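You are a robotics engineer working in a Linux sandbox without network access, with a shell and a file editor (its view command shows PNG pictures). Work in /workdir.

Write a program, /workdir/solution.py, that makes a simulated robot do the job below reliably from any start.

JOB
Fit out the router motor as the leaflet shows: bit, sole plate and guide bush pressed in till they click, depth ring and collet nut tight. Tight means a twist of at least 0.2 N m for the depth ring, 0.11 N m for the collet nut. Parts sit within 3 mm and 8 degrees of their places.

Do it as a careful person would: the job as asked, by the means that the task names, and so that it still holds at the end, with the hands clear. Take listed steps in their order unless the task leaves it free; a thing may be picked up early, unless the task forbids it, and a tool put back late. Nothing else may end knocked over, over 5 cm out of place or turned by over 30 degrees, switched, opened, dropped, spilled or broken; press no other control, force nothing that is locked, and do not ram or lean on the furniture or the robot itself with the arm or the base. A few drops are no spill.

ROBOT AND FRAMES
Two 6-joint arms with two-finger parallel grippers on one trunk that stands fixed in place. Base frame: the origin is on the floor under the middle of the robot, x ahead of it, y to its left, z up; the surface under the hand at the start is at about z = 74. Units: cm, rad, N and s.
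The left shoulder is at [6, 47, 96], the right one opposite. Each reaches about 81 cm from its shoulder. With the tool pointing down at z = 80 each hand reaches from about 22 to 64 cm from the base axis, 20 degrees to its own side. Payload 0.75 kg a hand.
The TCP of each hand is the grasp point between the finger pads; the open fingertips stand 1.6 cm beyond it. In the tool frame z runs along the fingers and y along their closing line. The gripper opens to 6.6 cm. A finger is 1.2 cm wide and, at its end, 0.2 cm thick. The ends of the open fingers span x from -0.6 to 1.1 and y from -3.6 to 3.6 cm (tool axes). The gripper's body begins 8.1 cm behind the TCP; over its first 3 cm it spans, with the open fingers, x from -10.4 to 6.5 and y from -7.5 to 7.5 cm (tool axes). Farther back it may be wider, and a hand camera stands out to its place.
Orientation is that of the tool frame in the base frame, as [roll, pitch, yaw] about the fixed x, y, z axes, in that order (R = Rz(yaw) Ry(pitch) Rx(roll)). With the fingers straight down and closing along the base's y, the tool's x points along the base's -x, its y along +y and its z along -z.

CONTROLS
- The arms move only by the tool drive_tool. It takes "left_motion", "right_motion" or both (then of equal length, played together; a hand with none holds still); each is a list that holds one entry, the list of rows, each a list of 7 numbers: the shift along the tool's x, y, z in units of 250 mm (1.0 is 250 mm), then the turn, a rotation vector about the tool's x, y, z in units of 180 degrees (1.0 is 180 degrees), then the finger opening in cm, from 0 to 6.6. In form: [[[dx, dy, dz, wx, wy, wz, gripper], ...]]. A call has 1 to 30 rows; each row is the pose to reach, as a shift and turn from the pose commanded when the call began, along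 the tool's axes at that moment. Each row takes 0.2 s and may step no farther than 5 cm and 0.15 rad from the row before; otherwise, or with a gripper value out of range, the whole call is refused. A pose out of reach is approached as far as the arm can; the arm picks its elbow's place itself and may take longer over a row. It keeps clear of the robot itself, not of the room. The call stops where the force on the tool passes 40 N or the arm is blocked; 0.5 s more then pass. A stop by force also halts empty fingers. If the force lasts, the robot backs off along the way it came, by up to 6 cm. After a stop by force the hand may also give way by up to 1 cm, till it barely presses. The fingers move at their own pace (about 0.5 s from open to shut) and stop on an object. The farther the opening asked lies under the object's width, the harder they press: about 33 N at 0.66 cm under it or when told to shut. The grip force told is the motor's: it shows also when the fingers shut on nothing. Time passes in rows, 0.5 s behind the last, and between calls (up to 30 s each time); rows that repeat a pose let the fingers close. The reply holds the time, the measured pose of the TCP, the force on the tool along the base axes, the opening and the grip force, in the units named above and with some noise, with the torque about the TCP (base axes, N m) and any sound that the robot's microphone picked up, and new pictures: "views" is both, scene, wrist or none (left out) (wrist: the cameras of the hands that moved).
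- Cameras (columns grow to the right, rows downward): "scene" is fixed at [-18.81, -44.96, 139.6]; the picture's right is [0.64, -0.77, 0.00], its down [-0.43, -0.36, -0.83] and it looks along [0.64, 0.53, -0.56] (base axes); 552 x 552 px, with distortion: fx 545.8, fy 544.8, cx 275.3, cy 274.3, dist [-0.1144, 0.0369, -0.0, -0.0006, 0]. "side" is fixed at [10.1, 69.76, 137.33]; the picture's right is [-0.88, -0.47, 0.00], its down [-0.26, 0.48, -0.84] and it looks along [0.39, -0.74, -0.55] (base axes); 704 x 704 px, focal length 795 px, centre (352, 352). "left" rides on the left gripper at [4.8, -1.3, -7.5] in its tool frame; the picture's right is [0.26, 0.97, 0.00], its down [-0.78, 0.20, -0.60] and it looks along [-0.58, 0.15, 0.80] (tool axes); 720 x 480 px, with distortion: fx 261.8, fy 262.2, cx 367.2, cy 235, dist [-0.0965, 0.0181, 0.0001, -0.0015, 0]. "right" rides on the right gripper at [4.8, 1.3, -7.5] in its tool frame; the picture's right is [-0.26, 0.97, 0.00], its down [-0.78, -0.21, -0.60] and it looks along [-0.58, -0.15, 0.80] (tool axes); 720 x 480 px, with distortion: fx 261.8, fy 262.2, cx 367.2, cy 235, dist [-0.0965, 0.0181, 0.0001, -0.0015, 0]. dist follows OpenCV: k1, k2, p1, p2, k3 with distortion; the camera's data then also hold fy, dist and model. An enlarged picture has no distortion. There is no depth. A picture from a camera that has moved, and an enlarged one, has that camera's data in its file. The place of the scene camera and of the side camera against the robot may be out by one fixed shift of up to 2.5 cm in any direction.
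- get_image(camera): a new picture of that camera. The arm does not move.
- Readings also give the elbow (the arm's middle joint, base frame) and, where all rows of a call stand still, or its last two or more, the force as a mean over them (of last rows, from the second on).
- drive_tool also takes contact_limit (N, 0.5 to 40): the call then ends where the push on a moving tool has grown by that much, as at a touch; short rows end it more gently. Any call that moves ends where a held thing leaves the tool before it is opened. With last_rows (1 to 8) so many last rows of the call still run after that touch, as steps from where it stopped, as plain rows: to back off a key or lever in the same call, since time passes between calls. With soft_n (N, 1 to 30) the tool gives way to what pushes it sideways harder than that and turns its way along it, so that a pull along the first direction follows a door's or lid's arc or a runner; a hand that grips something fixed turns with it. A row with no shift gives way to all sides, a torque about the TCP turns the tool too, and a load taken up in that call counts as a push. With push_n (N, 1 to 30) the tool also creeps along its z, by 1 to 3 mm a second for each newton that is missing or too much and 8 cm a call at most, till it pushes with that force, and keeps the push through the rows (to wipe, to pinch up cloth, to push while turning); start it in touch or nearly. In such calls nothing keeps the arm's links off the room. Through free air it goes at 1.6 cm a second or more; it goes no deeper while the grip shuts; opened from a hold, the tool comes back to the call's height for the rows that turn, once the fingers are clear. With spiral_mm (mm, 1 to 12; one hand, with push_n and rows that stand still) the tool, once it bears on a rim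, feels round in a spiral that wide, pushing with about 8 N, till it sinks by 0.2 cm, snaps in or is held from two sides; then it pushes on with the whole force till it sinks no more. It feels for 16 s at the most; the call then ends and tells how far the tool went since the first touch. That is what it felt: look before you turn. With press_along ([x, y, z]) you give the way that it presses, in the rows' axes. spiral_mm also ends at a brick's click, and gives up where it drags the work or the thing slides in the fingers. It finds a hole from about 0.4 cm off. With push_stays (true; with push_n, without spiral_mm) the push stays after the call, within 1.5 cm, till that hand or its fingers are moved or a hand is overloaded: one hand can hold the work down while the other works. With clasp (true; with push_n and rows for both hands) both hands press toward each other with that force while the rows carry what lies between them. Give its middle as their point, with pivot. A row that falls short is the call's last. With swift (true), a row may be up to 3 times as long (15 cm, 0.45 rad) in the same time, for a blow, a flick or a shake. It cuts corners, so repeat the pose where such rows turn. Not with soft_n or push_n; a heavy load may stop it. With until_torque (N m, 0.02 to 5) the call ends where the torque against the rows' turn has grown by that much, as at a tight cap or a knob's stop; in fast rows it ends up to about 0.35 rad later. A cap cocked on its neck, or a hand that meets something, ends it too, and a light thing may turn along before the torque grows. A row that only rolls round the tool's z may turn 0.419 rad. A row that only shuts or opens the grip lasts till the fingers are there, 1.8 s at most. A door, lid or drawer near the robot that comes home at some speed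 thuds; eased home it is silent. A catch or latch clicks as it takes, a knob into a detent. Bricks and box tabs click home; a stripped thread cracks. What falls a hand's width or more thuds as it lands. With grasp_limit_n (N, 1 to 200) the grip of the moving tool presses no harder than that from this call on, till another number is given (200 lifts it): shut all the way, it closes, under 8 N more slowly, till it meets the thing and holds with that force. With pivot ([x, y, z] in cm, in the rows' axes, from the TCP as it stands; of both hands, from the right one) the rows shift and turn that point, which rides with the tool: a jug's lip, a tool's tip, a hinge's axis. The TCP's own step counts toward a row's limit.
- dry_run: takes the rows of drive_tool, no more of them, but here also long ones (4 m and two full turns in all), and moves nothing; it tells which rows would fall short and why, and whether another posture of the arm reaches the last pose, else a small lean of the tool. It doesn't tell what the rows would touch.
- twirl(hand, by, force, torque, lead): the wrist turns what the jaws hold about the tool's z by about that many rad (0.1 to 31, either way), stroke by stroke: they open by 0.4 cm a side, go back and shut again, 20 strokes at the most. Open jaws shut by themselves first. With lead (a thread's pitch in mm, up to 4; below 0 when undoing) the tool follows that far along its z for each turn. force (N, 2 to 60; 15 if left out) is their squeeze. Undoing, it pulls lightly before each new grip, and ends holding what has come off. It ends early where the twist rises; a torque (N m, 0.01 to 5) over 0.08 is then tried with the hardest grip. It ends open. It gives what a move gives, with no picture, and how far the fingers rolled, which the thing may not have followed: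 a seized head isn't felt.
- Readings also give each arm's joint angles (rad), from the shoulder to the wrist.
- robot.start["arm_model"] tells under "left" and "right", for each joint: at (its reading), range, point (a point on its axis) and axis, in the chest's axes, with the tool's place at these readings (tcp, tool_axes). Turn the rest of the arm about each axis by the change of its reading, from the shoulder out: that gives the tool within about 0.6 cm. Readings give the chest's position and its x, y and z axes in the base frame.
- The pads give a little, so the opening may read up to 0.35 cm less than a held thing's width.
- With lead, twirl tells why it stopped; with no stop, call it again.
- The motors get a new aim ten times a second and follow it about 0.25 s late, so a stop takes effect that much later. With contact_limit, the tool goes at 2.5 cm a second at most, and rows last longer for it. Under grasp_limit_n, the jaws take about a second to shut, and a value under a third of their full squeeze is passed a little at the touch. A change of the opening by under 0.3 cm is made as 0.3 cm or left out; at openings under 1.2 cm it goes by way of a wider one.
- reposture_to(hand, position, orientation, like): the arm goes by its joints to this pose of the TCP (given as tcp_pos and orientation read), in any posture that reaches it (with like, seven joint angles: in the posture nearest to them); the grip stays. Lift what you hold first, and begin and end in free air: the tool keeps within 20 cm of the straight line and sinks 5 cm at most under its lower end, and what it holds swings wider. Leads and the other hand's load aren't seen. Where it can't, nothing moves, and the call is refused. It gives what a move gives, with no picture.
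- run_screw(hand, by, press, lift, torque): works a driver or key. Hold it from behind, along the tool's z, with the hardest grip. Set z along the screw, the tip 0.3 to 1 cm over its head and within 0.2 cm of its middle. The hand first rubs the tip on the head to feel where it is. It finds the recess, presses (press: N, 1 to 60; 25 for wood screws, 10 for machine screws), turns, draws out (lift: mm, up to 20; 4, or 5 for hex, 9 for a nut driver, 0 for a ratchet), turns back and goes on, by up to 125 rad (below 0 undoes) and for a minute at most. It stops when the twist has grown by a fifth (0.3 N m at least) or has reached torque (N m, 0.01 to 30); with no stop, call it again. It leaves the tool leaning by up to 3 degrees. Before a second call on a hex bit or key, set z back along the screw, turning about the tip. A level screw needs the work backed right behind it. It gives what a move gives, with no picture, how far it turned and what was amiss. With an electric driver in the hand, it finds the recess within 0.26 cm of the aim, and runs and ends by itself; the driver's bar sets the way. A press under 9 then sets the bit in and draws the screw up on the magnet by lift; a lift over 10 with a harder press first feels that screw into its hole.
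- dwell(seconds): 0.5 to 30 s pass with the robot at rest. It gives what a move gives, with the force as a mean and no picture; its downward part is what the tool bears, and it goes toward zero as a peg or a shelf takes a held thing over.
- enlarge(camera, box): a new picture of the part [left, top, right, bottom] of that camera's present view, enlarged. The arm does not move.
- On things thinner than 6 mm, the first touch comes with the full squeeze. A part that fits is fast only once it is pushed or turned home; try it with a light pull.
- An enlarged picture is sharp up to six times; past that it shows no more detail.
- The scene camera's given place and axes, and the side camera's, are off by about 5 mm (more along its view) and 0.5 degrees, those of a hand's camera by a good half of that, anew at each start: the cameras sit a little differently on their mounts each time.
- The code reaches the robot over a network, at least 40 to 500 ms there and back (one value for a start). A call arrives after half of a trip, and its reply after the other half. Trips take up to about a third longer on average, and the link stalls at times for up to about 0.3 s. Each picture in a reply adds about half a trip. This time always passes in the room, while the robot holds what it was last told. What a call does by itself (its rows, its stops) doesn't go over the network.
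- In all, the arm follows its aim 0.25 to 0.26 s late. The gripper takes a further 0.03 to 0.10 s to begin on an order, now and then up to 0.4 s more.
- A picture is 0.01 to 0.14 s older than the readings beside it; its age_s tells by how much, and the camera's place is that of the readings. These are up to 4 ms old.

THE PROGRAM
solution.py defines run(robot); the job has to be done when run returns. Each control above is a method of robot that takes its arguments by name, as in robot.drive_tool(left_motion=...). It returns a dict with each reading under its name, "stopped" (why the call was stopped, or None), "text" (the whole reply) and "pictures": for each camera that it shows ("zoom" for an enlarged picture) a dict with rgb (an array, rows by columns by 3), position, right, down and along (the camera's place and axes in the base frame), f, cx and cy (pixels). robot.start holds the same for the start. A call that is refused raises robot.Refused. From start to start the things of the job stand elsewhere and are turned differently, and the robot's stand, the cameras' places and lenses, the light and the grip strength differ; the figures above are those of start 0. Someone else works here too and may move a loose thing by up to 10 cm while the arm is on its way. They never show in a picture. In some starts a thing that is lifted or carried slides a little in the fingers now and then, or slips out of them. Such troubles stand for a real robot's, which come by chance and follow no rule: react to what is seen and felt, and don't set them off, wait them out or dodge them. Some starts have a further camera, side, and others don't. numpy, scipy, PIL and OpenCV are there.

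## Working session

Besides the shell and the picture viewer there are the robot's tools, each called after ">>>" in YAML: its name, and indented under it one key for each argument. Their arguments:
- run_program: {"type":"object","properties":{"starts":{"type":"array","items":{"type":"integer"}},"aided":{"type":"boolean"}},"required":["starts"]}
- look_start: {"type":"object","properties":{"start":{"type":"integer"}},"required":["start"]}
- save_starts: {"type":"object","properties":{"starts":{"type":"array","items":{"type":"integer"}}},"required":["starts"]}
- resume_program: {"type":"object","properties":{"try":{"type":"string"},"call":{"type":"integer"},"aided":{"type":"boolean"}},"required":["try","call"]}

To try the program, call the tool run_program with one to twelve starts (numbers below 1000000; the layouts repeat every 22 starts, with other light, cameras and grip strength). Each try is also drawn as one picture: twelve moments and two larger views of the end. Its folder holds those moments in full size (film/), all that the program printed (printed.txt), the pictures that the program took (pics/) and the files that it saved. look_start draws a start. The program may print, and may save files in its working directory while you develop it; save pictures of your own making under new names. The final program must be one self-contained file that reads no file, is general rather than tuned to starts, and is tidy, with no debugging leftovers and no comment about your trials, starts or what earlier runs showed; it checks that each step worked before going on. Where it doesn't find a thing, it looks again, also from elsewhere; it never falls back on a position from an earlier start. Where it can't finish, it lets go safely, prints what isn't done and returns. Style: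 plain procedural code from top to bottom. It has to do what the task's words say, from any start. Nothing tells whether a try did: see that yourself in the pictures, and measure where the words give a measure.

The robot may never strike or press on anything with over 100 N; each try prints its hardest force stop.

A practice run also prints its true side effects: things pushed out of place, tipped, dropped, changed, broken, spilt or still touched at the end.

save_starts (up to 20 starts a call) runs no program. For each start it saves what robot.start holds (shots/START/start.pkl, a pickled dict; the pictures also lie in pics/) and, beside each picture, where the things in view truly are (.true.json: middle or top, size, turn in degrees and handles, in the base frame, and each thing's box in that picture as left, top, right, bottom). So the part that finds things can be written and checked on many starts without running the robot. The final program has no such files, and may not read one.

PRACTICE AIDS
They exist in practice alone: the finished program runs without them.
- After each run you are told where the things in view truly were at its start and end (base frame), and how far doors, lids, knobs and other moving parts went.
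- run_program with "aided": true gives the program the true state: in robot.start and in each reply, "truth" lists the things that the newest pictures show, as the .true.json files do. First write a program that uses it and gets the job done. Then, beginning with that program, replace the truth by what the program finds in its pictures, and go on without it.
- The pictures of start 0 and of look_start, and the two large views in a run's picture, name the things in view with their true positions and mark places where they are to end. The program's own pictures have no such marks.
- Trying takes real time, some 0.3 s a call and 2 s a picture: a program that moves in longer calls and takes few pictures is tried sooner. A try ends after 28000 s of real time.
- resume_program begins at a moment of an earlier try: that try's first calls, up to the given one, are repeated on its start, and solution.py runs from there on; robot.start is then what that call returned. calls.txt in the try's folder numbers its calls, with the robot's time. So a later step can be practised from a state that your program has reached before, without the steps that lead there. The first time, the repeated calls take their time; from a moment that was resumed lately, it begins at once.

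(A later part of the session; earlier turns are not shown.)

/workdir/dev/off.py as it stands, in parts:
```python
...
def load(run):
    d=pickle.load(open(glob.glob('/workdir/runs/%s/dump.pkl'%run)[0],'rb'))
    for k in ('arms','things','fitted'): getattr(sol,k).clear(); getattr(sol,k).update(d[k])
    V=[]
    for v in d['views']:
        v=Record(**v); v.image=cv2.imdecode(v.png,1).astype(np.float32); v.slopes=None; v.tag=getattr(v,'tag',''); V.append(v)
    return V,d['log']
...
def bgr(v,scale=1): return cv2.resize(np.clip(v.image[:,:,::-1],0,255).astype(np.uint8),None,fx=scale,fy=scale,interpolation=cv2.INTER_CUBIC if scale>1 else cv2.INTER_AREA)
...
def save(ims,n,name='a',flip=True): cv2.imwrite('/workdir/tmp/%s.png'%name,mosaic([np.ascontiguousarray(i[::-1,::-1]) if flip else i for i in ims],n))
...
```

>>> run_program:
  starts: [1,2,4,5,6,7,8,9,10,12,13,20]

```text
start 1: the program ran to its end; ended at 1380 s after 1076 calls; force stops 0; side effects: none; picture: runs/036_start1/film.png
truly, at the start (base frame, cm): collet middle [32.6, -4.8, 75.3], turned -22.0 degrees; router base middle [38.8, 28.1, 78.8], turned 55.0 degrees; chip shield middle [50.6, -16.8, 76.9], turned -3.0 degrees; depth ring middle [41.6, -8.2, 74.7], turned -176.0 degrees; collet nut middle [32.5, 13.2, 75.1], turned -135.0 degrees; template bit middle [50.9, -11.7, 77.6], turned -93.0 degrees; sole plate middle [57.1, 39.5, 75.8], turned -91.0 degrees; guide bush middle [34.4, 7.6, 74.7], turned -168.0 degrees; collet block middle [50.9, -11.7, 74.9], turned -93.0 degrees
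truly, at the end (base frame, cm): collet middle [47.5, 9.0, 90.1], turned 9.0 degrees; router base middle [47.5, 9.0, 88.7], turned -89.0 degrees; chip shield middle [45.0, 8.9, 90.5], turned 90.0 degrees; depth ring middle [47.5, 9.0, 83.2], turned -85.0 degrees; collet nut middle [47.5, 9.0, 90.7], turned 162.0 degrees; template bit middle [47.4, 9.0, 92.0], turned -140.0 degrees; sole plate middle [47.5, 9.0, 93.4], turned -89.0 degrees; guide bush middle [47.5, 9.0, 94.0], turned 155.0 degrees; sole rest middle [57.1, 39.5, 74.7], turned -91.0 degrees; collet block middle [50.7, -11.9, 74.9], turned -94.0 degrees; scrap tray middle [49.0, -59.5, 75.2], turned -90.0 degrees
The router is fitted out.

start 2: the program ran to its end; ended at 1370 s after 990 calls; force stops 0; side effects: none; picture: runs/036_start2/film.png
truly, at the start (base frame, cm): collet middle [30.4, -3.4, 75.3], turned -26.0 degrees; router base middle [66.5, 28.8, 78.8], turned -117.0 degrees; chip shield middle [36.8, -27.0, 76.9], turned -11.0 degrees; depth ring middle [49.2, 15.3, 74.7], turned 114.0 degrees; collet nut middle [46.7, -15.1, 75.1], turned -36.0 degrees; template bit middle [37.8, -22.1, 77.6], turned -101.0 degrees; sole plate middle [50.2, 32.1, 75.8], turned -65.0 degrees; guide bush middle [33.2, -9.7, 74.7], turned 0.0 degrees; collet block middle [37.8, -22.1, 74.9], turned -101.0 degrees; sole rest middle [50.2, 32.1, 74.7], turned -65.0 degrees
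truly, at the end (base frame, cm): collet middle [47.5, -0.9, 90.1], turned 85.0 degrees; router base middle [47.5, -1.0, 88.7], turned -89.0 degrees; chip shield middle [45.0, -1.0, 90.5], turned 91.0 degrees; depth ring middle [47.5, -1.0, 83.2], turned 85.0 degrees; collet nut middle [47.5, -1.0, 90.7], turned 167.0 degrees; template bit middle [47.5, -0.9, 92.0], turned -60.0 degrees; sole plate middle [47.5, -1.0, 93.4], turned -89.0 degrees; guide bush middle [47.5, -1.0, 94.0], turned 18.0 degrees; collet block middle [37.7, -22.1, 74.9], turned -101.0 degrees; sole rest middle [50.1, 32.1, 74.7], turned -65.0 degrees
The router is fitted out.

start 4: the program ran to its end; ended at 1359 s after 956 calls; force stops 0; side effects: none; picture: runs/036_start4/film.png
truly, at the start (base frame, cm): collet middle [32.3, -4.1, 75.3], turned 22.0 degrees; router base middle [34.1, 25.1, 78.8], turned 76.0 degrees; chip shield middle [45.0, -26.0, 76.9], turned 0.0 degrees; depth ring middle [30.3, 10.0, 74.7], turned -145.0 degrees; collet nut middle [31.8, -16.5, 75.1], turned -152.0 degrees; template bit middle [45.0, -21.0, 77.6], turned -90.0 degrees; sole plate middle [47.9, 31.8, 75.8], turned -77.0 degrees; guide bush middle [34.9, -23.5, 74.7], turned -173.0 degrees; collet block middle [45.0, -21.0, 74.9], turned -90.0 degrees; leaflet middle [61.2, 3.7, 87.3], turned -93.0 degrees; sole rest middle [47.9, 31.8, 74.7], turned -77.0 degrees
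truly, at the end (base frame, cm): collet middle [42.5, -1.0, 90.1], turned -58.0 degrees; router base middle [42.4, -1.0, 88.7], turned -89.0 degrees; chip shield middle [40.0, -1.1, 90.5], turned 91.0 degrees; depth ring middle [42.5, -1.0, 83.2], turned 167.0 degrees; collet nut middle [42.5, -1.0, 90.7], turned -170.0 degrees; template bit middle [42.5, -1.0, 92.0], turned -80.0 degrees; sole plate middle [42.4, -1.0, 93.4], turned -90.0 degrees; guide bush middle [42.4, -1.0, 94.0], turned -92.0 degrees; sole rest middle [47.9, 31.8, 74.7], turned -77.0 degrees; collet block middle [44.8, -21.1, 74.9], turned -91.0 degrees
truly, parts that move: door lever turns from 0 (shut) to 40 (open) degrees: -0 at the start, -0 to -0 on the way, -0 at the end
The router is fitted out.

start 5: the program ran to its end; ended at 1515 s after 971 calls; force stops 0; side effects: none; picture: runs/036_start5/film.png
truly, at the start (base frame, cm): collet middle [56.5, 18.9, 75.3], turned 56.0 degrees; router base middle [46.1, 20.0, 78.8], turned 178.0 degrees; chip shield middle [44.5, -18.6, 76.9], turned 2.0 degrees; depth ring middle [40.3, 33.7, 74.7], turned -45.0 degrees; collet nut middle [49.6, -32.7, 75.1], turned -170.0 degrees; template bit middle [44.3, -13.6, 77.6], turned -88.0 degrees; sole plate middle [50.9, 32.5, 75.8], turned -88.0 degrees; guide bush middle [37.8, 12.7, 74.7], turned -35.0 degrees; collet block middle [44.3, -13.6, 74.9], turned -88.0 degrees
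truly, at the end (base frame, cm): collet middle [52.5, 4.0, 90.1], turned -33.0 degrees; router base middle [52.5, 4.0, 88.7], turned -89.0 degrees; chip shield middle [50.1, 4.0, 90.5], turned 91.0 degrees; depth ring middle [52.5, 4.0, 83.2], turned -37.0 degrees; collet nut middle [52.5, 4.0, 90.7], turned -73.0 degrees; template bit middle [52.5, 4.0, 92.0], turned -9.0 degrees; sole plate middle [52.5, 4.0, 93.4], turned -89.0 degrees; guide bush middle [52.5, 4.0, 94.0], turned -5.0 degrees; sole rest middle [50.9, 32.5, 74.7], turned -88.0 degrees; collet block middle [44.0, -14.2, 74.9], turned -88.0 degrees
The router is fitted out.

start 6: the program ran to its end; ended at 1604 s after 1128 calls; force stops 0; side effects: none; picture: runs/036_start6/film.png
truly, at the start (base frame, cm): collet middle [31.1, -6.9, 75.3], turned -8.0 degrees; router base middle [33.1, 4.9, 78.8], turned 106.0 degrees; chip shield middle [45.4, -24.6, 76.9], turned -5.0 degrees; depth ring middle [37.3, 23.9, 74.7], turned 120.0 degrees; collet nut middle [32.9, -25.2, 75.1], turned -7.0 degrees; template bit middle [45.9, -19.6, 77.6], turned -95.0 degrees; sole plate middle [49.7, 18.7, 75.8], turned -58.0 degrees; guide bush middle [35.6, -31.4, 74.7], turned -75.0 degrees; collet block middle [45.9, -19.6, 74.9], turned -95.0 degrees; sole rest middle [49.7, 18.7, 74.7], turned -58.0 degrees
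truly, at the end (base frame, cm): collet middle [47.5, -1.0, 90.1], turned -47.0 degrees; router base middle [47.5, -1.0, 88.7], turned -90.0 degrees; chip shield middle [45.0, -1.0, 90.5], turned 90.0 degrees; depth ring middle [47.5, -1.0, 83.2], turned 40.0 degrees; collet nut middle [47.5, -1.0, 90.7], turned -87.0 degrees; template bit middle [47.5, -1.0, 92.0], turned -60.0 degrees; sole plate middle [47.5, -1.0, 93.4], turned -90.0 degrees; guide bush middle [47.5, -1.0, 94.0], turned -16.0 degrees; collet block middle [45.8, -19.7, 74.9], turned -95.0 degrees; sole rest middle [49.7, 18.7, 74.7], turned -58.0 degrees
The router is fitted out.

start 7: the program ran to its end; ended at 1403 s after 977 calls; force stops 2, the hardest at 51 N; side effects: none; picture: runs/036_start7/film.png
truly, at the start (base frame, cm): collet middle [43.8, -16.3, 75.3], turned -72.0 degrees; router base middle [46.1, 21.6, 78.8], turned 108.0 degrees; chip shield middle [55.2, -16.7, 76.9], turned -7.0 degrees; depth ring middle [56.2, 27.1, 74.7], turned -124.0 degrees; collet nut middle [46.3, -8.5, 75.1], turned -41.0 degrees; template bit middle [55.8, -11.8, 77.6], turned -97.0 degrees; sole plate middle [55.5, 40.8, 75.8], turned -85.0 degrees; guide bush middle [42.6, 9.2, 74.7], turned -171.0 degrees; collet block middle [55.8, -11.8, 74.9], turned -97.0 degrees; leaflet middle [73.1, 17.5, 87.3], turned -95.0 degrees
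truly, at the end (base frame, cm): collet middle [52.5, 9.0, 90.1], turned -127.0 degrees; router base middle [52.5, 9.0, 88.7], turned -89.0 degrees; chip shield middle [50.1, 9.0, 90.5], turned 91.0 degrees; depth ring middle [52.5, 9.0, 83.2], turned -35.0 degrees; collet nut middle [52.5, 9.0, 90.7], turned -53.0 degrees; template bit middle [52.5, 9.0, 92.0], turned -40.0 degrees; sole plate middle [52.5, 9.0, 93.4], turned -90.0 degrees; guide bush middle [52.5, 9.0, 94.0], turned 92.0 degrees; sole rest middle [55.5, 40.8, 74.7], turned -85.0 degrees
The router is fitted out.

start 8: the program ran to its end; ended at 38 s after 24 calls; force stops 0; side effects: none; picture: runs/036_start8/film.png
truly, at the start (base frame, cm): collet middle [46.5, 20.5, 75.3], turned 38.0 degrees; router base middle [34.9, -10.4, 78.8], turned -104.0 degrees; chip shield middle [45.4, -13.6, 76.9], turned 5.0 degrees; depth ring middle [37.0, 24.7, 74.7], turned -4.0 degrees; collet nut middle [29.9, 12.9, 75.1], turned -121.0 degrees; template bit middle [44.9, -8.6, 77.6], turned -85.0 degrees; sole plate middle [44.6, 36.5, 75.8], turned -100.0 degrees; guide bush middle [26.0, -1.6, 74.7], turned 62.0 degrees; collet block middle [44.9, -8.6, 74.9], turned -85.0 degrees; sole rest middle [44.6, 36.5, 74.7], turned -100.0 degrees; leaflet middle [63.0, 12.8, 87.3], turned -92.0 degrees
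truly, at the end (base frame, cm): collet middle [46.5, 20.5, 75.3], turned 38.0 degrees; router base middle [34.9, -10.4, 78.8], turned -104.0 degrees; chip shield middle [45.4, -13.6, 76.9], turned 5.0 degrees; depth ring middle [37.0, 24.7, 74.7], turned -4.0 degrees; collet nut middle [29.9, 12.9, 75.1], turned -121.0 degrees; template bit middle [44.9, -8.6, 77.6], turned -85.0 degrees; sole plate middle [44.6, 36.5, 75.8], turned -100.0 degrees; guide bush middle [26.0, -1.6, 74.7], turned 62.0 degrees; sole rest middle [44.6, 36.5, 74.7], turned -100.0 degrees; scrap tray middle [44.0, -59.5, 75.2], turned -90.0 degrees; collet block middle [44.9, -8.6, 74.9], turned -85.0 degrees
Not done: ring, collet, nut, bit, base, shield, sole, bush

start 9: the program ran to its end; ended at 950 s after 606 calls; force stops 0; side effects: none; picture: runs/036_start9/film.png
truly, at the start (base frame, cm): collet middle [30.7, -27.5, 75.3], turned -98.0 degrees; router base middle [45.0, 14.9, 78.8], turned -98.0 degrees; chip shield middle [45.0, -26.9, 76.9], turned 13.0 degrees; depth ring middle [35.5, 13.7, 74.7], turned -8.0 degrees; collet nut middle [31.6, 2.4, 75.1], turned 39.0 degrees; template bit middle [43.9, -22.0, 77.6], turned -77.0 degrees; sole plate middle [31.0, 26.8, 75.8], turned -53.0 degrees; guide bush middle [35.1, -20.3, 74.7], turned 105.0 degrees; sole rest middle [31.0, 26.8, 74.7], turned -53.0 degrees; collet block middle [43.9, -22.0, 74.9], turned -77.0 degrees; leaflet middle [61.1, -7.8, 87.3], turned -90.0 degrees
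truly, at the end (base frame, cm): collet middle [42.5, -1.0, 90.1], turned 162.0 degrees; router base middle [45.0, 14.9, 78.8], turned -98.0 degrees; chip shield middle [45.0, -26.9, 76.9], turned 13.0 degrees; depth ring middle [42.5, -1.0, 83.2], turned -14.0 degrees; collet nut middle [31.4, 1.0, 75.1], turned 136.0 degrees; template bit middle [43.9, -22.0, 77.6], turned -77.0 degrees; sole plate middle [31.0, 26.8, 75.8], turned -53.0 degrees; guide bush middle [35.1, -20.3, 74.7], turned 105.0 degrees; sole rest middle [31.0, 26.8, 74.7], turned -53.0 degrees; collet block middle [43.9, -22.0, 74.9], turned -77.0 degrees
truly, parts that move: door lever turns from 0 (shut) to 40 (open) degrees: -0 at the start, -0 to -0 on the way, -0 at the end
Not done: nut, bit, base, shield, sole, bush

start 10: the program ran to its end; ended at 1353 s after 1025 calls; force stops 0; side effects: none; picture: runs/036_start10/film.png
truly, at the start (base frame, cm): collet middle [38.2, 9.2, 75.3], turned 19.0 degrees; router base middle [37.0, -0.4, 78.8], turned -61.0 degrees; chip shield middle [48.8, -24.8, 76.9], turned -21.0 degrees; depth ring middle [41.2, 18.4, 74.7], turned -178.0 degrees; collet nut middle [50.6, 15.7, 75.1], turned 24.0 degrees; template bit middle [50.6, -20.1, 77.6], turned -111.0 degrees; sole plate middle [46.9, 30.3, 75.8], turned -109.0 degrees; guide bush middle [40.3, -14.2, 74.7], turned -138.0 degrees; collet block middle [50.6, -20.1, 74.9], turned -111.0 degrees; leaflet middle [71.7, -5.3, 87.3], turned -92.0 degrees; sole rest middle [46.9, 30.3, 74.7], turned -109.0 degrees
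truly, at the end (base frame, cm): collet middle [52.4, 4.0, 90.1], turned 121.0 degrees; router base middle [52.5, 4.0, 88.7], turned -89.0 degrees; chip shield middle [50.0, 4.0, 90.5], turned 91.0 degrees; depth ring middle [52.5, 4.0, 83.2], turned -121.0 degrees; collet nut middle [52.5, 4.0, 90.7], turned 63.0 degrees; template bit middle [52.5, 4.0, 92.0], turned -163.0 degrees; sole plate middle [52.5, 4.0, 93.4], turned -90.0 degrees; guide bush middle [52.5, 4.0, 94.0], turned 145.0 degrees; sole rest middle [46.9, 30.3, 74.7], turned -109.0 degrees; collet block middle [50.1, -20.4, 74.9], turned -110.0 degrees
The router is fitted out.

start 12: the program ran to its end; ended at 1482 s after 1085 calls; force stops 1, the hardest at 42 N; side effects: none; picture: runs/036_start12/film.png
truly, at the start (base frame, cm): collet middle [48.7, -15.0, 75.3], turned -153.0 degrees; router base middle [42.8, 24.6, 78.8], turned 24.0 degrees; chip shield middle [55.8, -22.2, 76.9], turned 5.0 degrees; depth ring middle [46.2, 13.0, 74.7], turned 113.0 degrees; collet nut middle [46.7, 5.2, 75.1], turned 171.0 degrees; template bit middle [55.4, -17.2, 77.6], turned -85.0 degrees; sole plate middle [59.6, 27.2, 75.8], turned -109.0 degrees; guide bush middle [56.7, -33.5, 74.7], turned -82.0 degrees; collet block middle [55.4, -17.2, 74.9], turned -85.0 degrees; sole rest middle [59.6, 27.2, 74.7], turned -109.0 degrees; leaflet middle [75.6, 12.1, 87.3], turned -90.0 degrees
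truly, at the end (base frame, cm): collet middle [57.5, 4.0, 90.1], turned -62.0 degrees; router base middle [57.5, 4.1, 88.7], turned -86.0 degrees; chip shield middle [55.6, -22.7, 76.9], turned 6.0 degrees; depth ring middle [57.5, 4.0, 83.2], turned 73.0 degrees; collet nut middle [57.5, 4.0, 90.7], turned 87.0 degrees; template bit middle [57.5, 4.0, 92.0], turned -19.0 degrees; sole plate middle [59.6, 27.2, 75.8], turned -109.0 degrees; guide bush middle [56.7, -33.5, 74.7], turned -82.0 degrees; collet block middle [55.0, -17.6, 74.9], turned -84.0 degrees; sole rest middle [59.6, 27.2, 74.7], turned -109.0 degrees
Not done: shield, sole, bush

start 13: the program ran to its end; ended at 633 s after 449 calls; force stops 0; side effects: none; picture: runs/036_start13/film.png
truly, at the start (base frame, cm): collet middle [52.3, 12.9, 75.3], turned -55.0 degrees; router base middle [43.4, 20.1, 78.8], turned -21.0 degrees; chip shield middle [52.7, -24.6, 76.9], turned 4.0 degrees; depth ring middle [55.2, 36.1, 74.7], turned 11.0 degrees; collet nut middle [36.8, 5.0, 75.1], turned 156.0 degrees; template bit middle [52.3, -19.6, 77.6], turned -86.0 degrees; sole plate middle [58.8, 22.4, 75.8], turned -60.0 degrees; guide bush middle [37.9, -21.0, 74.7], turned -3.0 degrees; sole rest middle [58.8, 22.4, 74.7], turned -60.0 degrees; collet block middle [52.3, -19.6, 74.9], turned -86.0 degrees
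truly, at the end (base frame, cm): collet middle [52.3, 12.9, 75.3], turned -55.0 degrees; router base middle [43.4, 20.1, 78.8], turned -21.0 degrees; chip shield middle [52.7, -24.6, 76.9], turned 4.0 degrees; depth ring middle [52.5, 4.0, 83.2], turned -48.0 degrees; collet nut middle [36.8, 5.0, 75.1], turned 156.0 degrees; template bit middle [52.3, -19.6, 77.6], turned -86.0 degrees; sole plate middle [58.8, 22.4, 75.8], turned -60.0 degrees; guide bush middle [37.9, -21.1, 74.7], turned -3.0 degrees; collet block middle [52.3, -19.6, 74.9], turned -86.0 degrees; sole rest middle [58.8, 22.4, 74.7], turned -60.0 degrees
Not done: collet, nut, bit, base, shield, sole, bush

start 20: the program ran to its end; ended at 1932 s after 1341 calls; force stops 0; side effects: none; picture: runs/036_start20/film.png
truly, at the start (base frame, cm): collet middle [74.2, -30.8, 75.3], turned 79.0 degrees; router base middle [47.0, 14.9, 78.8], turned -57.0 degrees; chip shield middle [53.3, -24.5, 76.9], turned -4.0 degrees; depth ring middle [41.4, -6.7, 74.7], turned -17.0 degrees; collet nut middle [34.9, -6.4, 75.1], turned -93.0 degrees; template bit middle [53.7, -19.5, 77.6], turned -94.0 degrees; sole plate middle [54.9, 27.2, 75.8], turned -115.0 degrees; guide bush middle [48.4, -32.1, 74.7], turned -168.0 degrees; collet block middle [53.7, -19.5, 74.9], turned -94.0 degrees; sole rest middle [54.9, 27.2, 74.7], turned -115.0 degrees; leaflet middle [71.6, 6.1, 87.3], turned -88.0 degrees
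truly, at the end (base frame, cm): collet middle [52.5, -1.0, 90.1], turned 108.0 degrees; router base middle [52.5, -1.0, 88.7], turned -91.0 degrees; chip shield middle [50.0, -1.0, 90.5], turned 90.0 degrees; depth ring middle [52.5, -1.0, 83.2], turned 48.0 degrees; collet nut middle [52.5, -1.0, 90.7], turned -72.0 degrees; template bit middle [52.5, -0.9, 92.0], turned -57.0 degrees; sole plate middle [52.5, -1.0, 93.4], turned -91.0 degrees; guide bush middle [52.5, -1.0, 94.0], turned -77.0 degrees; sole rest middle [54.9, 27.2, 74.7], turned -115.0 degrees; collet block middle [53.5, -19.5, 74.9], turned -94.0 degrees
The router is fitted out.
```

```bash
cd /workdir/dev; python brief.py 036
```

```text
== 1 1 The router is fitted out. [1076 t=1380] end, real 872 s

  @72 SURVEY 
  @72 ring 0.6 left 40 0.0 0.1 0.1 0.1 0.1 0.8 0.6  collet:l50 
  @328 nut 0.7 right 50 0.1 0.0 0.1 0.1 0.1 0.0 0.1 0.0 0.2 0.5 0.3 0.3 0.4 0.3 0.3 0.4 
  @696 bit 0.0 right 55 {@712 load 0.75 slip [0.35, -0.09, -0.04, -0.6, -4.1, 0.0]} {@718 load 0.68 slip [-0.02, 0.06, -0.01, 0.6, 3.9, 0.0]} p20  base:l35 
  @844 shield 0.5 right 55 {@886 short 0.61}  sole:l45 p30 
  @1001 bush 0.9 right 50 p20
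== 2 2 The router is fitted out. [990 t=1370] end, real 894 s

  @72 SURVEY 
  @72 ring 0.6 left 45 0.2 0.2 0.1 0.2 0.1 0.4 0.9 0.7  collet:l50 
  @326 nut 0.6 right 45 {@346 load 0.70 slip [0.24, 0.36, -0.1, 0.9, -0.6, -0.0]} 0.1 0.1 0.1 0.1 0.1 0.1 0.1 0.1 0.1 0.1 0.3 0.4  bit:r35 p21  base:l50  shield:r35  sole:l40 p24 
  @899 bush 0.9 left 50 {@937 load 0.69 slip [0.04, 0.05, 0.01, 2.5, 3.7, 0.0]} p4 p22
== 4 4 The router is fitted out. [956 t=1359] end, real 853 s

  @71 SURVEY 
  @71 ring 0.6 right 35 {@73 look 0.13} 
  @112 SURVEY 
  @112 ring 0.6 left 35 {@114 look 0.55} 0.1 0.1 0.1 0.1 0.1 0.5 0.7 1.2  collet:r40 
  @362 nut 0.7 right 35 0.1 0.1 0.1 0.1 0.1 0.1 0.1 0.1 0.1 0.5 0.5 
  @596 bit 0.0 right 35 p8  base:l35  shield:r40  sole:l35 p20 
  @866 bush 1.1 right 35 p18
== 5 5 The router is fitted out. [971 t=1514] end, real 909 s

  @72 SURVEY 
  @72 ring 0.7 left 35 {@74 look 0.53} {@130 load 0.54 slip [0.04, -0.07, 0.01, -0.1, -0.3, -0.0]} 0.1 0.2 0.2 0.1 0.1 0.1 1.0 0.7 
  @273 collet 1.1 left 45 {@310 short 0.48} 
  @335 nut 0.7 right 45 0.1 0.1 0.1 0.1 0.1 0.1 0.1 0.1 0.1 0.3 0.4 0.4  bit:r50 p18  base:l45 
  @766 shield 0.9 right 50 {@772 look 0.54} {@785 load 0.83 slip [0.01, -0.34, -0.07, -1.2, 0.9, -0.0]} {@789 load 0.71 slip [-0.01, -0.36, 0.17, 0.6, -0.4, -0.9]} 
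  @815 sole 2.3 left 50 {@841 load 0.81 slip [-0.1, -0.11, -0.7, -2.1, -1.1, -1.1]} p24 
  @881 bush 1.0 left 40 {@901 load 0.78 slip [0.02, 0.34, 0.07, 1.7, 0.2, 0.0]} p24
== 6 6 The router is fitted out. [1128 t=1604] end, real 989 s

  @71 SURVEY 
  @71 ring 0.7 left 35 {@73 look 0.59} {@130 load 0.54 slip [-0.01, 0.02, 0.0, 0.2, 0.4, -0.0]} 0.1 0.2 0.1 0.1 0.1 0.5 0.7 0.8  collet:r40 
  @319 nut 0.9 right 35 0.1 0.1 0.1 0.1 0.1 0.1 0.1 0.1 0.1 0.6 0.4 0.5 0.4 
  @616 bit 0.0 right 35 p7 
  @714 base 2.8 right 50 via bench {@717 look 0.41} 
  @755 SURVEY 
  @755 base 3.1 right 50 via bench {@772 put down at [ 36.    18.    73.89   0.     0.   140.  ]} 
  @801 base 0.9 left 50 {@824 load 0.72 slip [0.09, 0.08, -0.3, 4.0, 0.3, -0.1]}  shield:r40 
  @916 sole 2.3 left 45 {@938 load 0.78 slip [-0.11, 0.08, -0.38, -0.7, 0.3, -0.8]} p24 
  @985 bush 1.2 right 35 {@1002 drive_tool ['stopped in row 6 (right hand): the held thing left the tool; the commanded pose is now the measured one']} {@1003 LOST bush [  39.4   -25.72   88.44 -101.4   128.8    26.2 ]} 
  @1041 SURVEY 
  @1041 bush 1.1 right 35 p27
== 7 7 The router is fitted out. [977 t=1403] end, real 888 s

  @74 SURVEY 
  @74 ring 0.6 left 40 {@76 look 0.59} 0.1 0.1 0.1 0.1 0.1 0.6 0.9  collet:r55 
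  @338 nut 0.7 left 55 0.1 0.1 0.1 0.1 0.1 0.1 0.1 0.1 0.1 0.4 0.4 
  @583 bit 0.1 right 65 {@601 load 0.80 slip [0.69, 0.17, 0.02, -0.5, -5.1, -0.1]} {@606 load 0.67 slip [-0.18, -0.02, -0.0, 0.7, 4.8, 0.0]} p7 
  @656 base 2.8 left 35 via bench {@673 put down at [ 38.    16.    73.95   0.     0.   -40.  ]}  base:l40 
  @741 shield 1.4 right 65 {@804 drive_tool ['stopped in row 5 (right hand): the force on the tool passed its limit at 51 N (the readings are from after the sto} 
  @806 sole 2.2 left 40 {@807 drive_tool ['stopped in row 3 (right hand): the force on the tool passed its limit at 47 N (the readings are from after the sto} p23 
  @883 bush 0.9 left 45 p24
== 8 8 Not done: ring, collet, nut, bit, base, shield, sole, bush [24 t=38] end, real 32 s

== 9 9 Not done: nut, bit, base, shield, sole, bush [606 t=950] end, real 596 s

  @72 SURVEY 
  @72 ring 0.6 left 35 0.1 0.1 0.1 0.1 0.1 0.5 1.4 
  @270 collet 1.4 right 35 {@311 load 0.73 slip [-0.12, 0.06, -0.05, 0.3, 4.6, -0.0]} 
  @314 nut 0.7 left 40 {@333 drive_tool ['heard: thud', 'stopped in row 7 (left hand): the held thing left the tool; the commanded pose is now the measured } {@334 LOST nut [ 38.29   3.88  97.64 104.8  103.7  -38.8 ]} 
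  @381 SURVEY 
  @381 nut None 
  @419 SURVEY 
  @419 nut 0.6 right 45 {@422 look 0.51} {@424 look 0.43} 
  @471 SURVEY 
  @471 nut None 
  @516 SURVEY 
  @516 nut None 
  @560 SURVEY 
  @560 nut None 
  @598 SURVEY 
  @598 nut 0.6 right 45 {@601 look 0.52} {@603 look 0.44}
== 10 10 The router is fitted out. [1025 t=1353] end, real 867 s

  @73 SURVEY 
  @73 ring 0.6 left 35 0.1 0.1 0.1 0.1 0.1 0.1 0.9 1.3 
  @289 collet 1.1 left 40 {@338 short 0.51} 
  @368 nut 0.7 left 45 0.1 0.1 0.1 0.1 0.1 0.1 0.1 0.1 0.1 0.2 0.4 0.5 0.4 
  @673 bit 0.0 right 50 {@689 load 0.77 slip [-0.09, -0.08, -0.39, -1.9, -0.6, 0.0]} p10  base:r65 
  @820 shield 0.6 right 55 {@828 look 0.57} {@844 load 0.70 slip [0.03, 0.41, -0.61, 6.6, -0.8, -0.7]} {@853 short 1.12} 
  @882 sole 2.4 left 45 {@906 load 0.78 slip [-0.02, -0.09, -0.54, -1.0, 0.2, -0.9]} p23 
  @949 bush 1.0 right 45 p24
== 12 12 Not done: shield, sole, bush [1085 t=1482] end, real 976 s

  @73 SURVEY 
  @73 ring 0.6 left 45 0.1 0.1 0.1 0.1 0.1 0.1 0.1 0.6 0.9  collet:r60 
  @317 nut 0.6 left 50 0.1 0.1 0.1 0.1 0.1 0.1 0.1 0.1 0.1 0.1 0.1 0.1 0.4 0.5 
  @601 bit 0.1 right 60 {@620 load 0.74 slip [0.19, 0.02, 0.09, -0.3, -5.6, -0.0]} {@626 load 0.69 slip [-0.06, 0.05, -0.01, 0.8, 5.5, 0.0]} p7 p8 
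  @706 base 1.8 left 55 {@709 look 0.32} 
  @749 SURVEY  base:l65 
  @807 shield 3.2 right 65 {@808 drive_tool ['stopped in row 6 (left hand): the force on the tool passed its limit at 42 N (the readings are from after the stop} {@812 look 0.51} {@814 look 0.46} 
  @854 SURVEY 
  @854 shield 3.2 right 65 {@857 look 0.51} {@859 look 0.46} 
  @899 SURVEY 
  @899 shield 3.2 right 65 {@902 look 0.53} {@904 look 0.48} 
  @944 SURVEY 
  @944 shield 3.2 right 65 {@947 look 0.53} {@949 look 0.45} 
  @989 SURVEY 
  @989 shield 3.2 right 65 {@992 look 0.51} {@994 look 0.45} 
  @1034 SURVEY 
  @1034 shield 3.2 right 65 {@1037 look 0.51} {@1039 look 0.47} 
  @1079 SURVEY 
  @1079 shield 3.2 right 65 {@1082 look 0.48}
== 13 13 Not done: collet, nut, bit, base, shield, sole, bush [449 t=633] end, real 436 s

  @71 SURVEY 
  @71 ring 0.6 left 40 {@73 look 0.59} 0.2 0.1 0.2 0.1 0.1 0.1 0.6 1.1 
  @273 collet 2.4 right 40 {@276 look 0.57} {@278 look 0.55} 
  @336 SURVEY 
  @336 collet 2.1 right 45 {@339 look 0.58} {@341 look 0.51} 
  @392 SURVEY 
  @392 collet 2.3 right 40 {@395 look 0.53} {@397 look 0.53} 
  @448 SURVEY 
  @448 collet None 
  @448 collet None 
  @448 collet None 
  @448 collet None
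== 20 20 The router is fitted out. [1341 t=1932] end, real 1217 s

  @78 SURVEY missing ['collet'] 
  @78 ring 0.6 right 50 {@80 look 0.58} 0.1 0.1 0.1 0.0 0.1 0.1 0.1 0.4 0.7 0.9 
  @332 SURVEY 
  @332 collet None 
  @376 SURVEY 
  @376 collet None 
  @420 SURVEY 
  @420 collet None 
  @464 SURVEY 
  @464 collet None 
  @508 SURVEY 
  @508 collet None 
  @552 SURVEY 
  @552 collet None 
  @594 SURVEY  collet:r60 
  @642 nut 0.6 left 50 0.1 0.1 0.1 0.1 0.1 0.1 0.1 0.1 0.1 0.1 0.1 0.3 0.5 0.5 
  @953 bit 0.0 right 45 {@976 load 0.72 slip [-0.16, 0.13, -0.43, 0.5, -1.1, 0.0]} p6 p11  base:l65 
  @1119 shield 0.3 right 45 {@1119 NO WAY left [0.275 9.   ]} {@1136 NO WAY left [0.355 9.   ]}  sole:l50 p20 
  @1248 bush 1.0 right 40 {@1307 load 0.66 slip [-0.14, 0.0, -0.01, -0.6, 4.6, -0.0]} p19
```

```bash
cd /workdir/dev && cat ../runs/036_start8/calls.txt | cut -c1-80 | tail -22; python - <<'E'
from off import *
V,log=load('036_start8')
print(len(V)); save([bgr(v,.6) for v in V[:12]],3)
E
grep -A12 '^\[79[0-9] ' ../runs/036_start7/log.txt | cut -c1-220 | head -24;  grep -B8 -A3 '^\[808 ' ../runs/036_start12/log.txt | cut -c1-220; grep -B3 -A8 '^\[1119 ' ../runs/036_start20/log.txt | cut -c1-220 | head -20
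```

```text
3 6.3 s drive_tool
4 9.6 s drive_tool
5 10.1 s enlarge
6 10.8 s enlarge
7 11.8 s enlarge
8 12.8 s enlarge
9 16.1 s drive_tool
10 16.6 s enlarge
11 17.4 s enlarge
12 18.3 s enlarge
13 19.2 s enlarge
14 24.2 s drive_tool
15 24.7 s enlarge
16 25.5 s enlarge
17 26.4 s enlarge
18 27.4 s enlarge
19 31.1 s drive_tool
20 31.5 s enlarge
21 32.3 s enlarge
22 33.1 s enlarge
23 34.0 s enlarge
24 37.9 s drive_tool
16
[779 t=1081] load 0.76 (0.76) open 5.71 slip [ 0.02  0.02 -0.09  0.1  -0.2  -0.4 ] at [ 0.1   0.03  5.09  0.3  -0.7  -0.1 ] [(0.81, array([0.06, 0.03, 0.01])), (0.78, array([-0.14, -0.01,  0.07]))]
[787 t=1089] short -0.04 [[-4.0, -0.0, 8.0, 8.0, 7.0, 6.0, 1.0], [5.0, 4.0, 1.0, -0.0, -1.0, -0.0, 1.0]] [-5.6  1.9 -1. ]
[802 t=1102] height 0.27 [-5.4  1.7 -0.2]
[804 t=1102] load 0.73 (0.73) open 5.71 slip [ 0.02 -0.02  0.02 -0.1  -0.    0.1 ] at [ 0.06  0.03  0.28  0.5  -0.1  -0.3 ] [(0.78, array([0.02, 0.08, 0.04])), (0.8, array([-0.09,  0.03,  0.01]))]
[807 t=1106] locate base right 0.78 [ 0.04  0.03  0.04  0.1   0.   -0.  ] 0.78 [-0.07  0.05  0.01]
[807 t=1106] checkpoint base_on
[807 t=1106] checkpoint base
[807 t=1106] PLAN shield ('3.2', 'right', 'tilt 65', '')
[808 t=1109] !! drive_tool ['stopped in row 6 (left hand): the force on the tool passed its limit at 42 N (the readings are from after the stop); the commanded pose is now the measured one']
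[812 t=1115] look 0.51 [ 0.12 -0.06  0.11  0.    0.   -0.2 ]
[814 t=1117] look 0.46 [ 0.02 -0.01  0.01  0.    0.    0.3 ]
[854 t=1167] survey {'trunk': [0.0, 0.0, 0.0], 'leaflet': [75.27, 12.13, -0.0], 'wall': [88.6, 0.0, 0.0], 'rest': [58.96, 27.43, 160.8], 'block': [54.58, -17.36, 5.5], 'sole': [59.05, 27.43, 160.6], 'bush': [56.37, -33.2
[1099 t=1623] short -0.06 [[1.0, -1.0, -2.0, -2.0, -2.0, -2.0, -2.0, -3.0, -2.0, -0.0], [4.0, 4.0, 2.0, 1.0, 3.0, 3.0, 2.0, -1.0, -2.0, -4.0]] [ 2.1 -0.9 -0.6]
[1114 t=1638] height 0.13 [0.3 1.  0.2]
[1116 t=1638] load 0.76 (0.76) open 5.74 slip [-0.02 -0.   -0.03 -0.1   0.2  -0.1 ] at [-0.03  0.08  0.1   0.3   0.6   0.4 ] [(0.71, array([-0.08,  0.01,  0.08])), (0.8, array([-0.02,  0.  ,  0.12]))]
[1119 t=1644] locate base right 0.71 [-0.    0.07  0.02  0.5   0.2   0.  ] 0.78 [-0.06  0.    0.13]
[1119 t=1644] checkpoint base_on
[1119 t=1644] checkpoint base
[1119 t=1644] PLAN shield ('0.3', 'right', 'tilt 45', '')
[1119 t=1644] NO WAY left [0.275 9.   ]
[1122 t=1652] look 0.82 [0.03 0.12 0.07 0.   0.   0.3 ]
[1124 t=1655] look 0.83 [ 0.07  0.19 -0.    0.    0.    0.1 ]
[1134 t=1667] gripped 0.18 33.1 [-0.16  0.09 -0.03 -0.2  -0.5   0.7 ]
[1136 t=1669] load 0.82 (0.82) open 0.18 slip [-0.07  0.06  0.02 -0.1   1.1   0.8 ] at  []
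[1136 t=1669] insert shield right [0.129] heading 89 True
[1136 t=1669] NO WAY left [0.355 9.   ]
[1140 t=1680] load 0.72 (0.53) open 0.18 slip [-0.12 -0.3   0.05  0.4   0.3   0.6 ] at [-0.05 -0.47  6.29  0.3   0.3   0.5 ] [(0.55, array([-0.06, -0.01, -0.02])), (0.47, array([ 0.08,  0.27, -0.11]))]
[1143 t=1683] load 0.73 (0.73) open 0.18 slip [ 0.02 -0.04 -0.01  0.   -0.3   0.2 ] at [ 0.02 -0.13  5.92 -0.2  -0.2   0.3 ] [(0.58, array([-0.1 ,  0.  ,  0.02])), (0.46, array([ 0.07,  0.28, -0.13]))]
```

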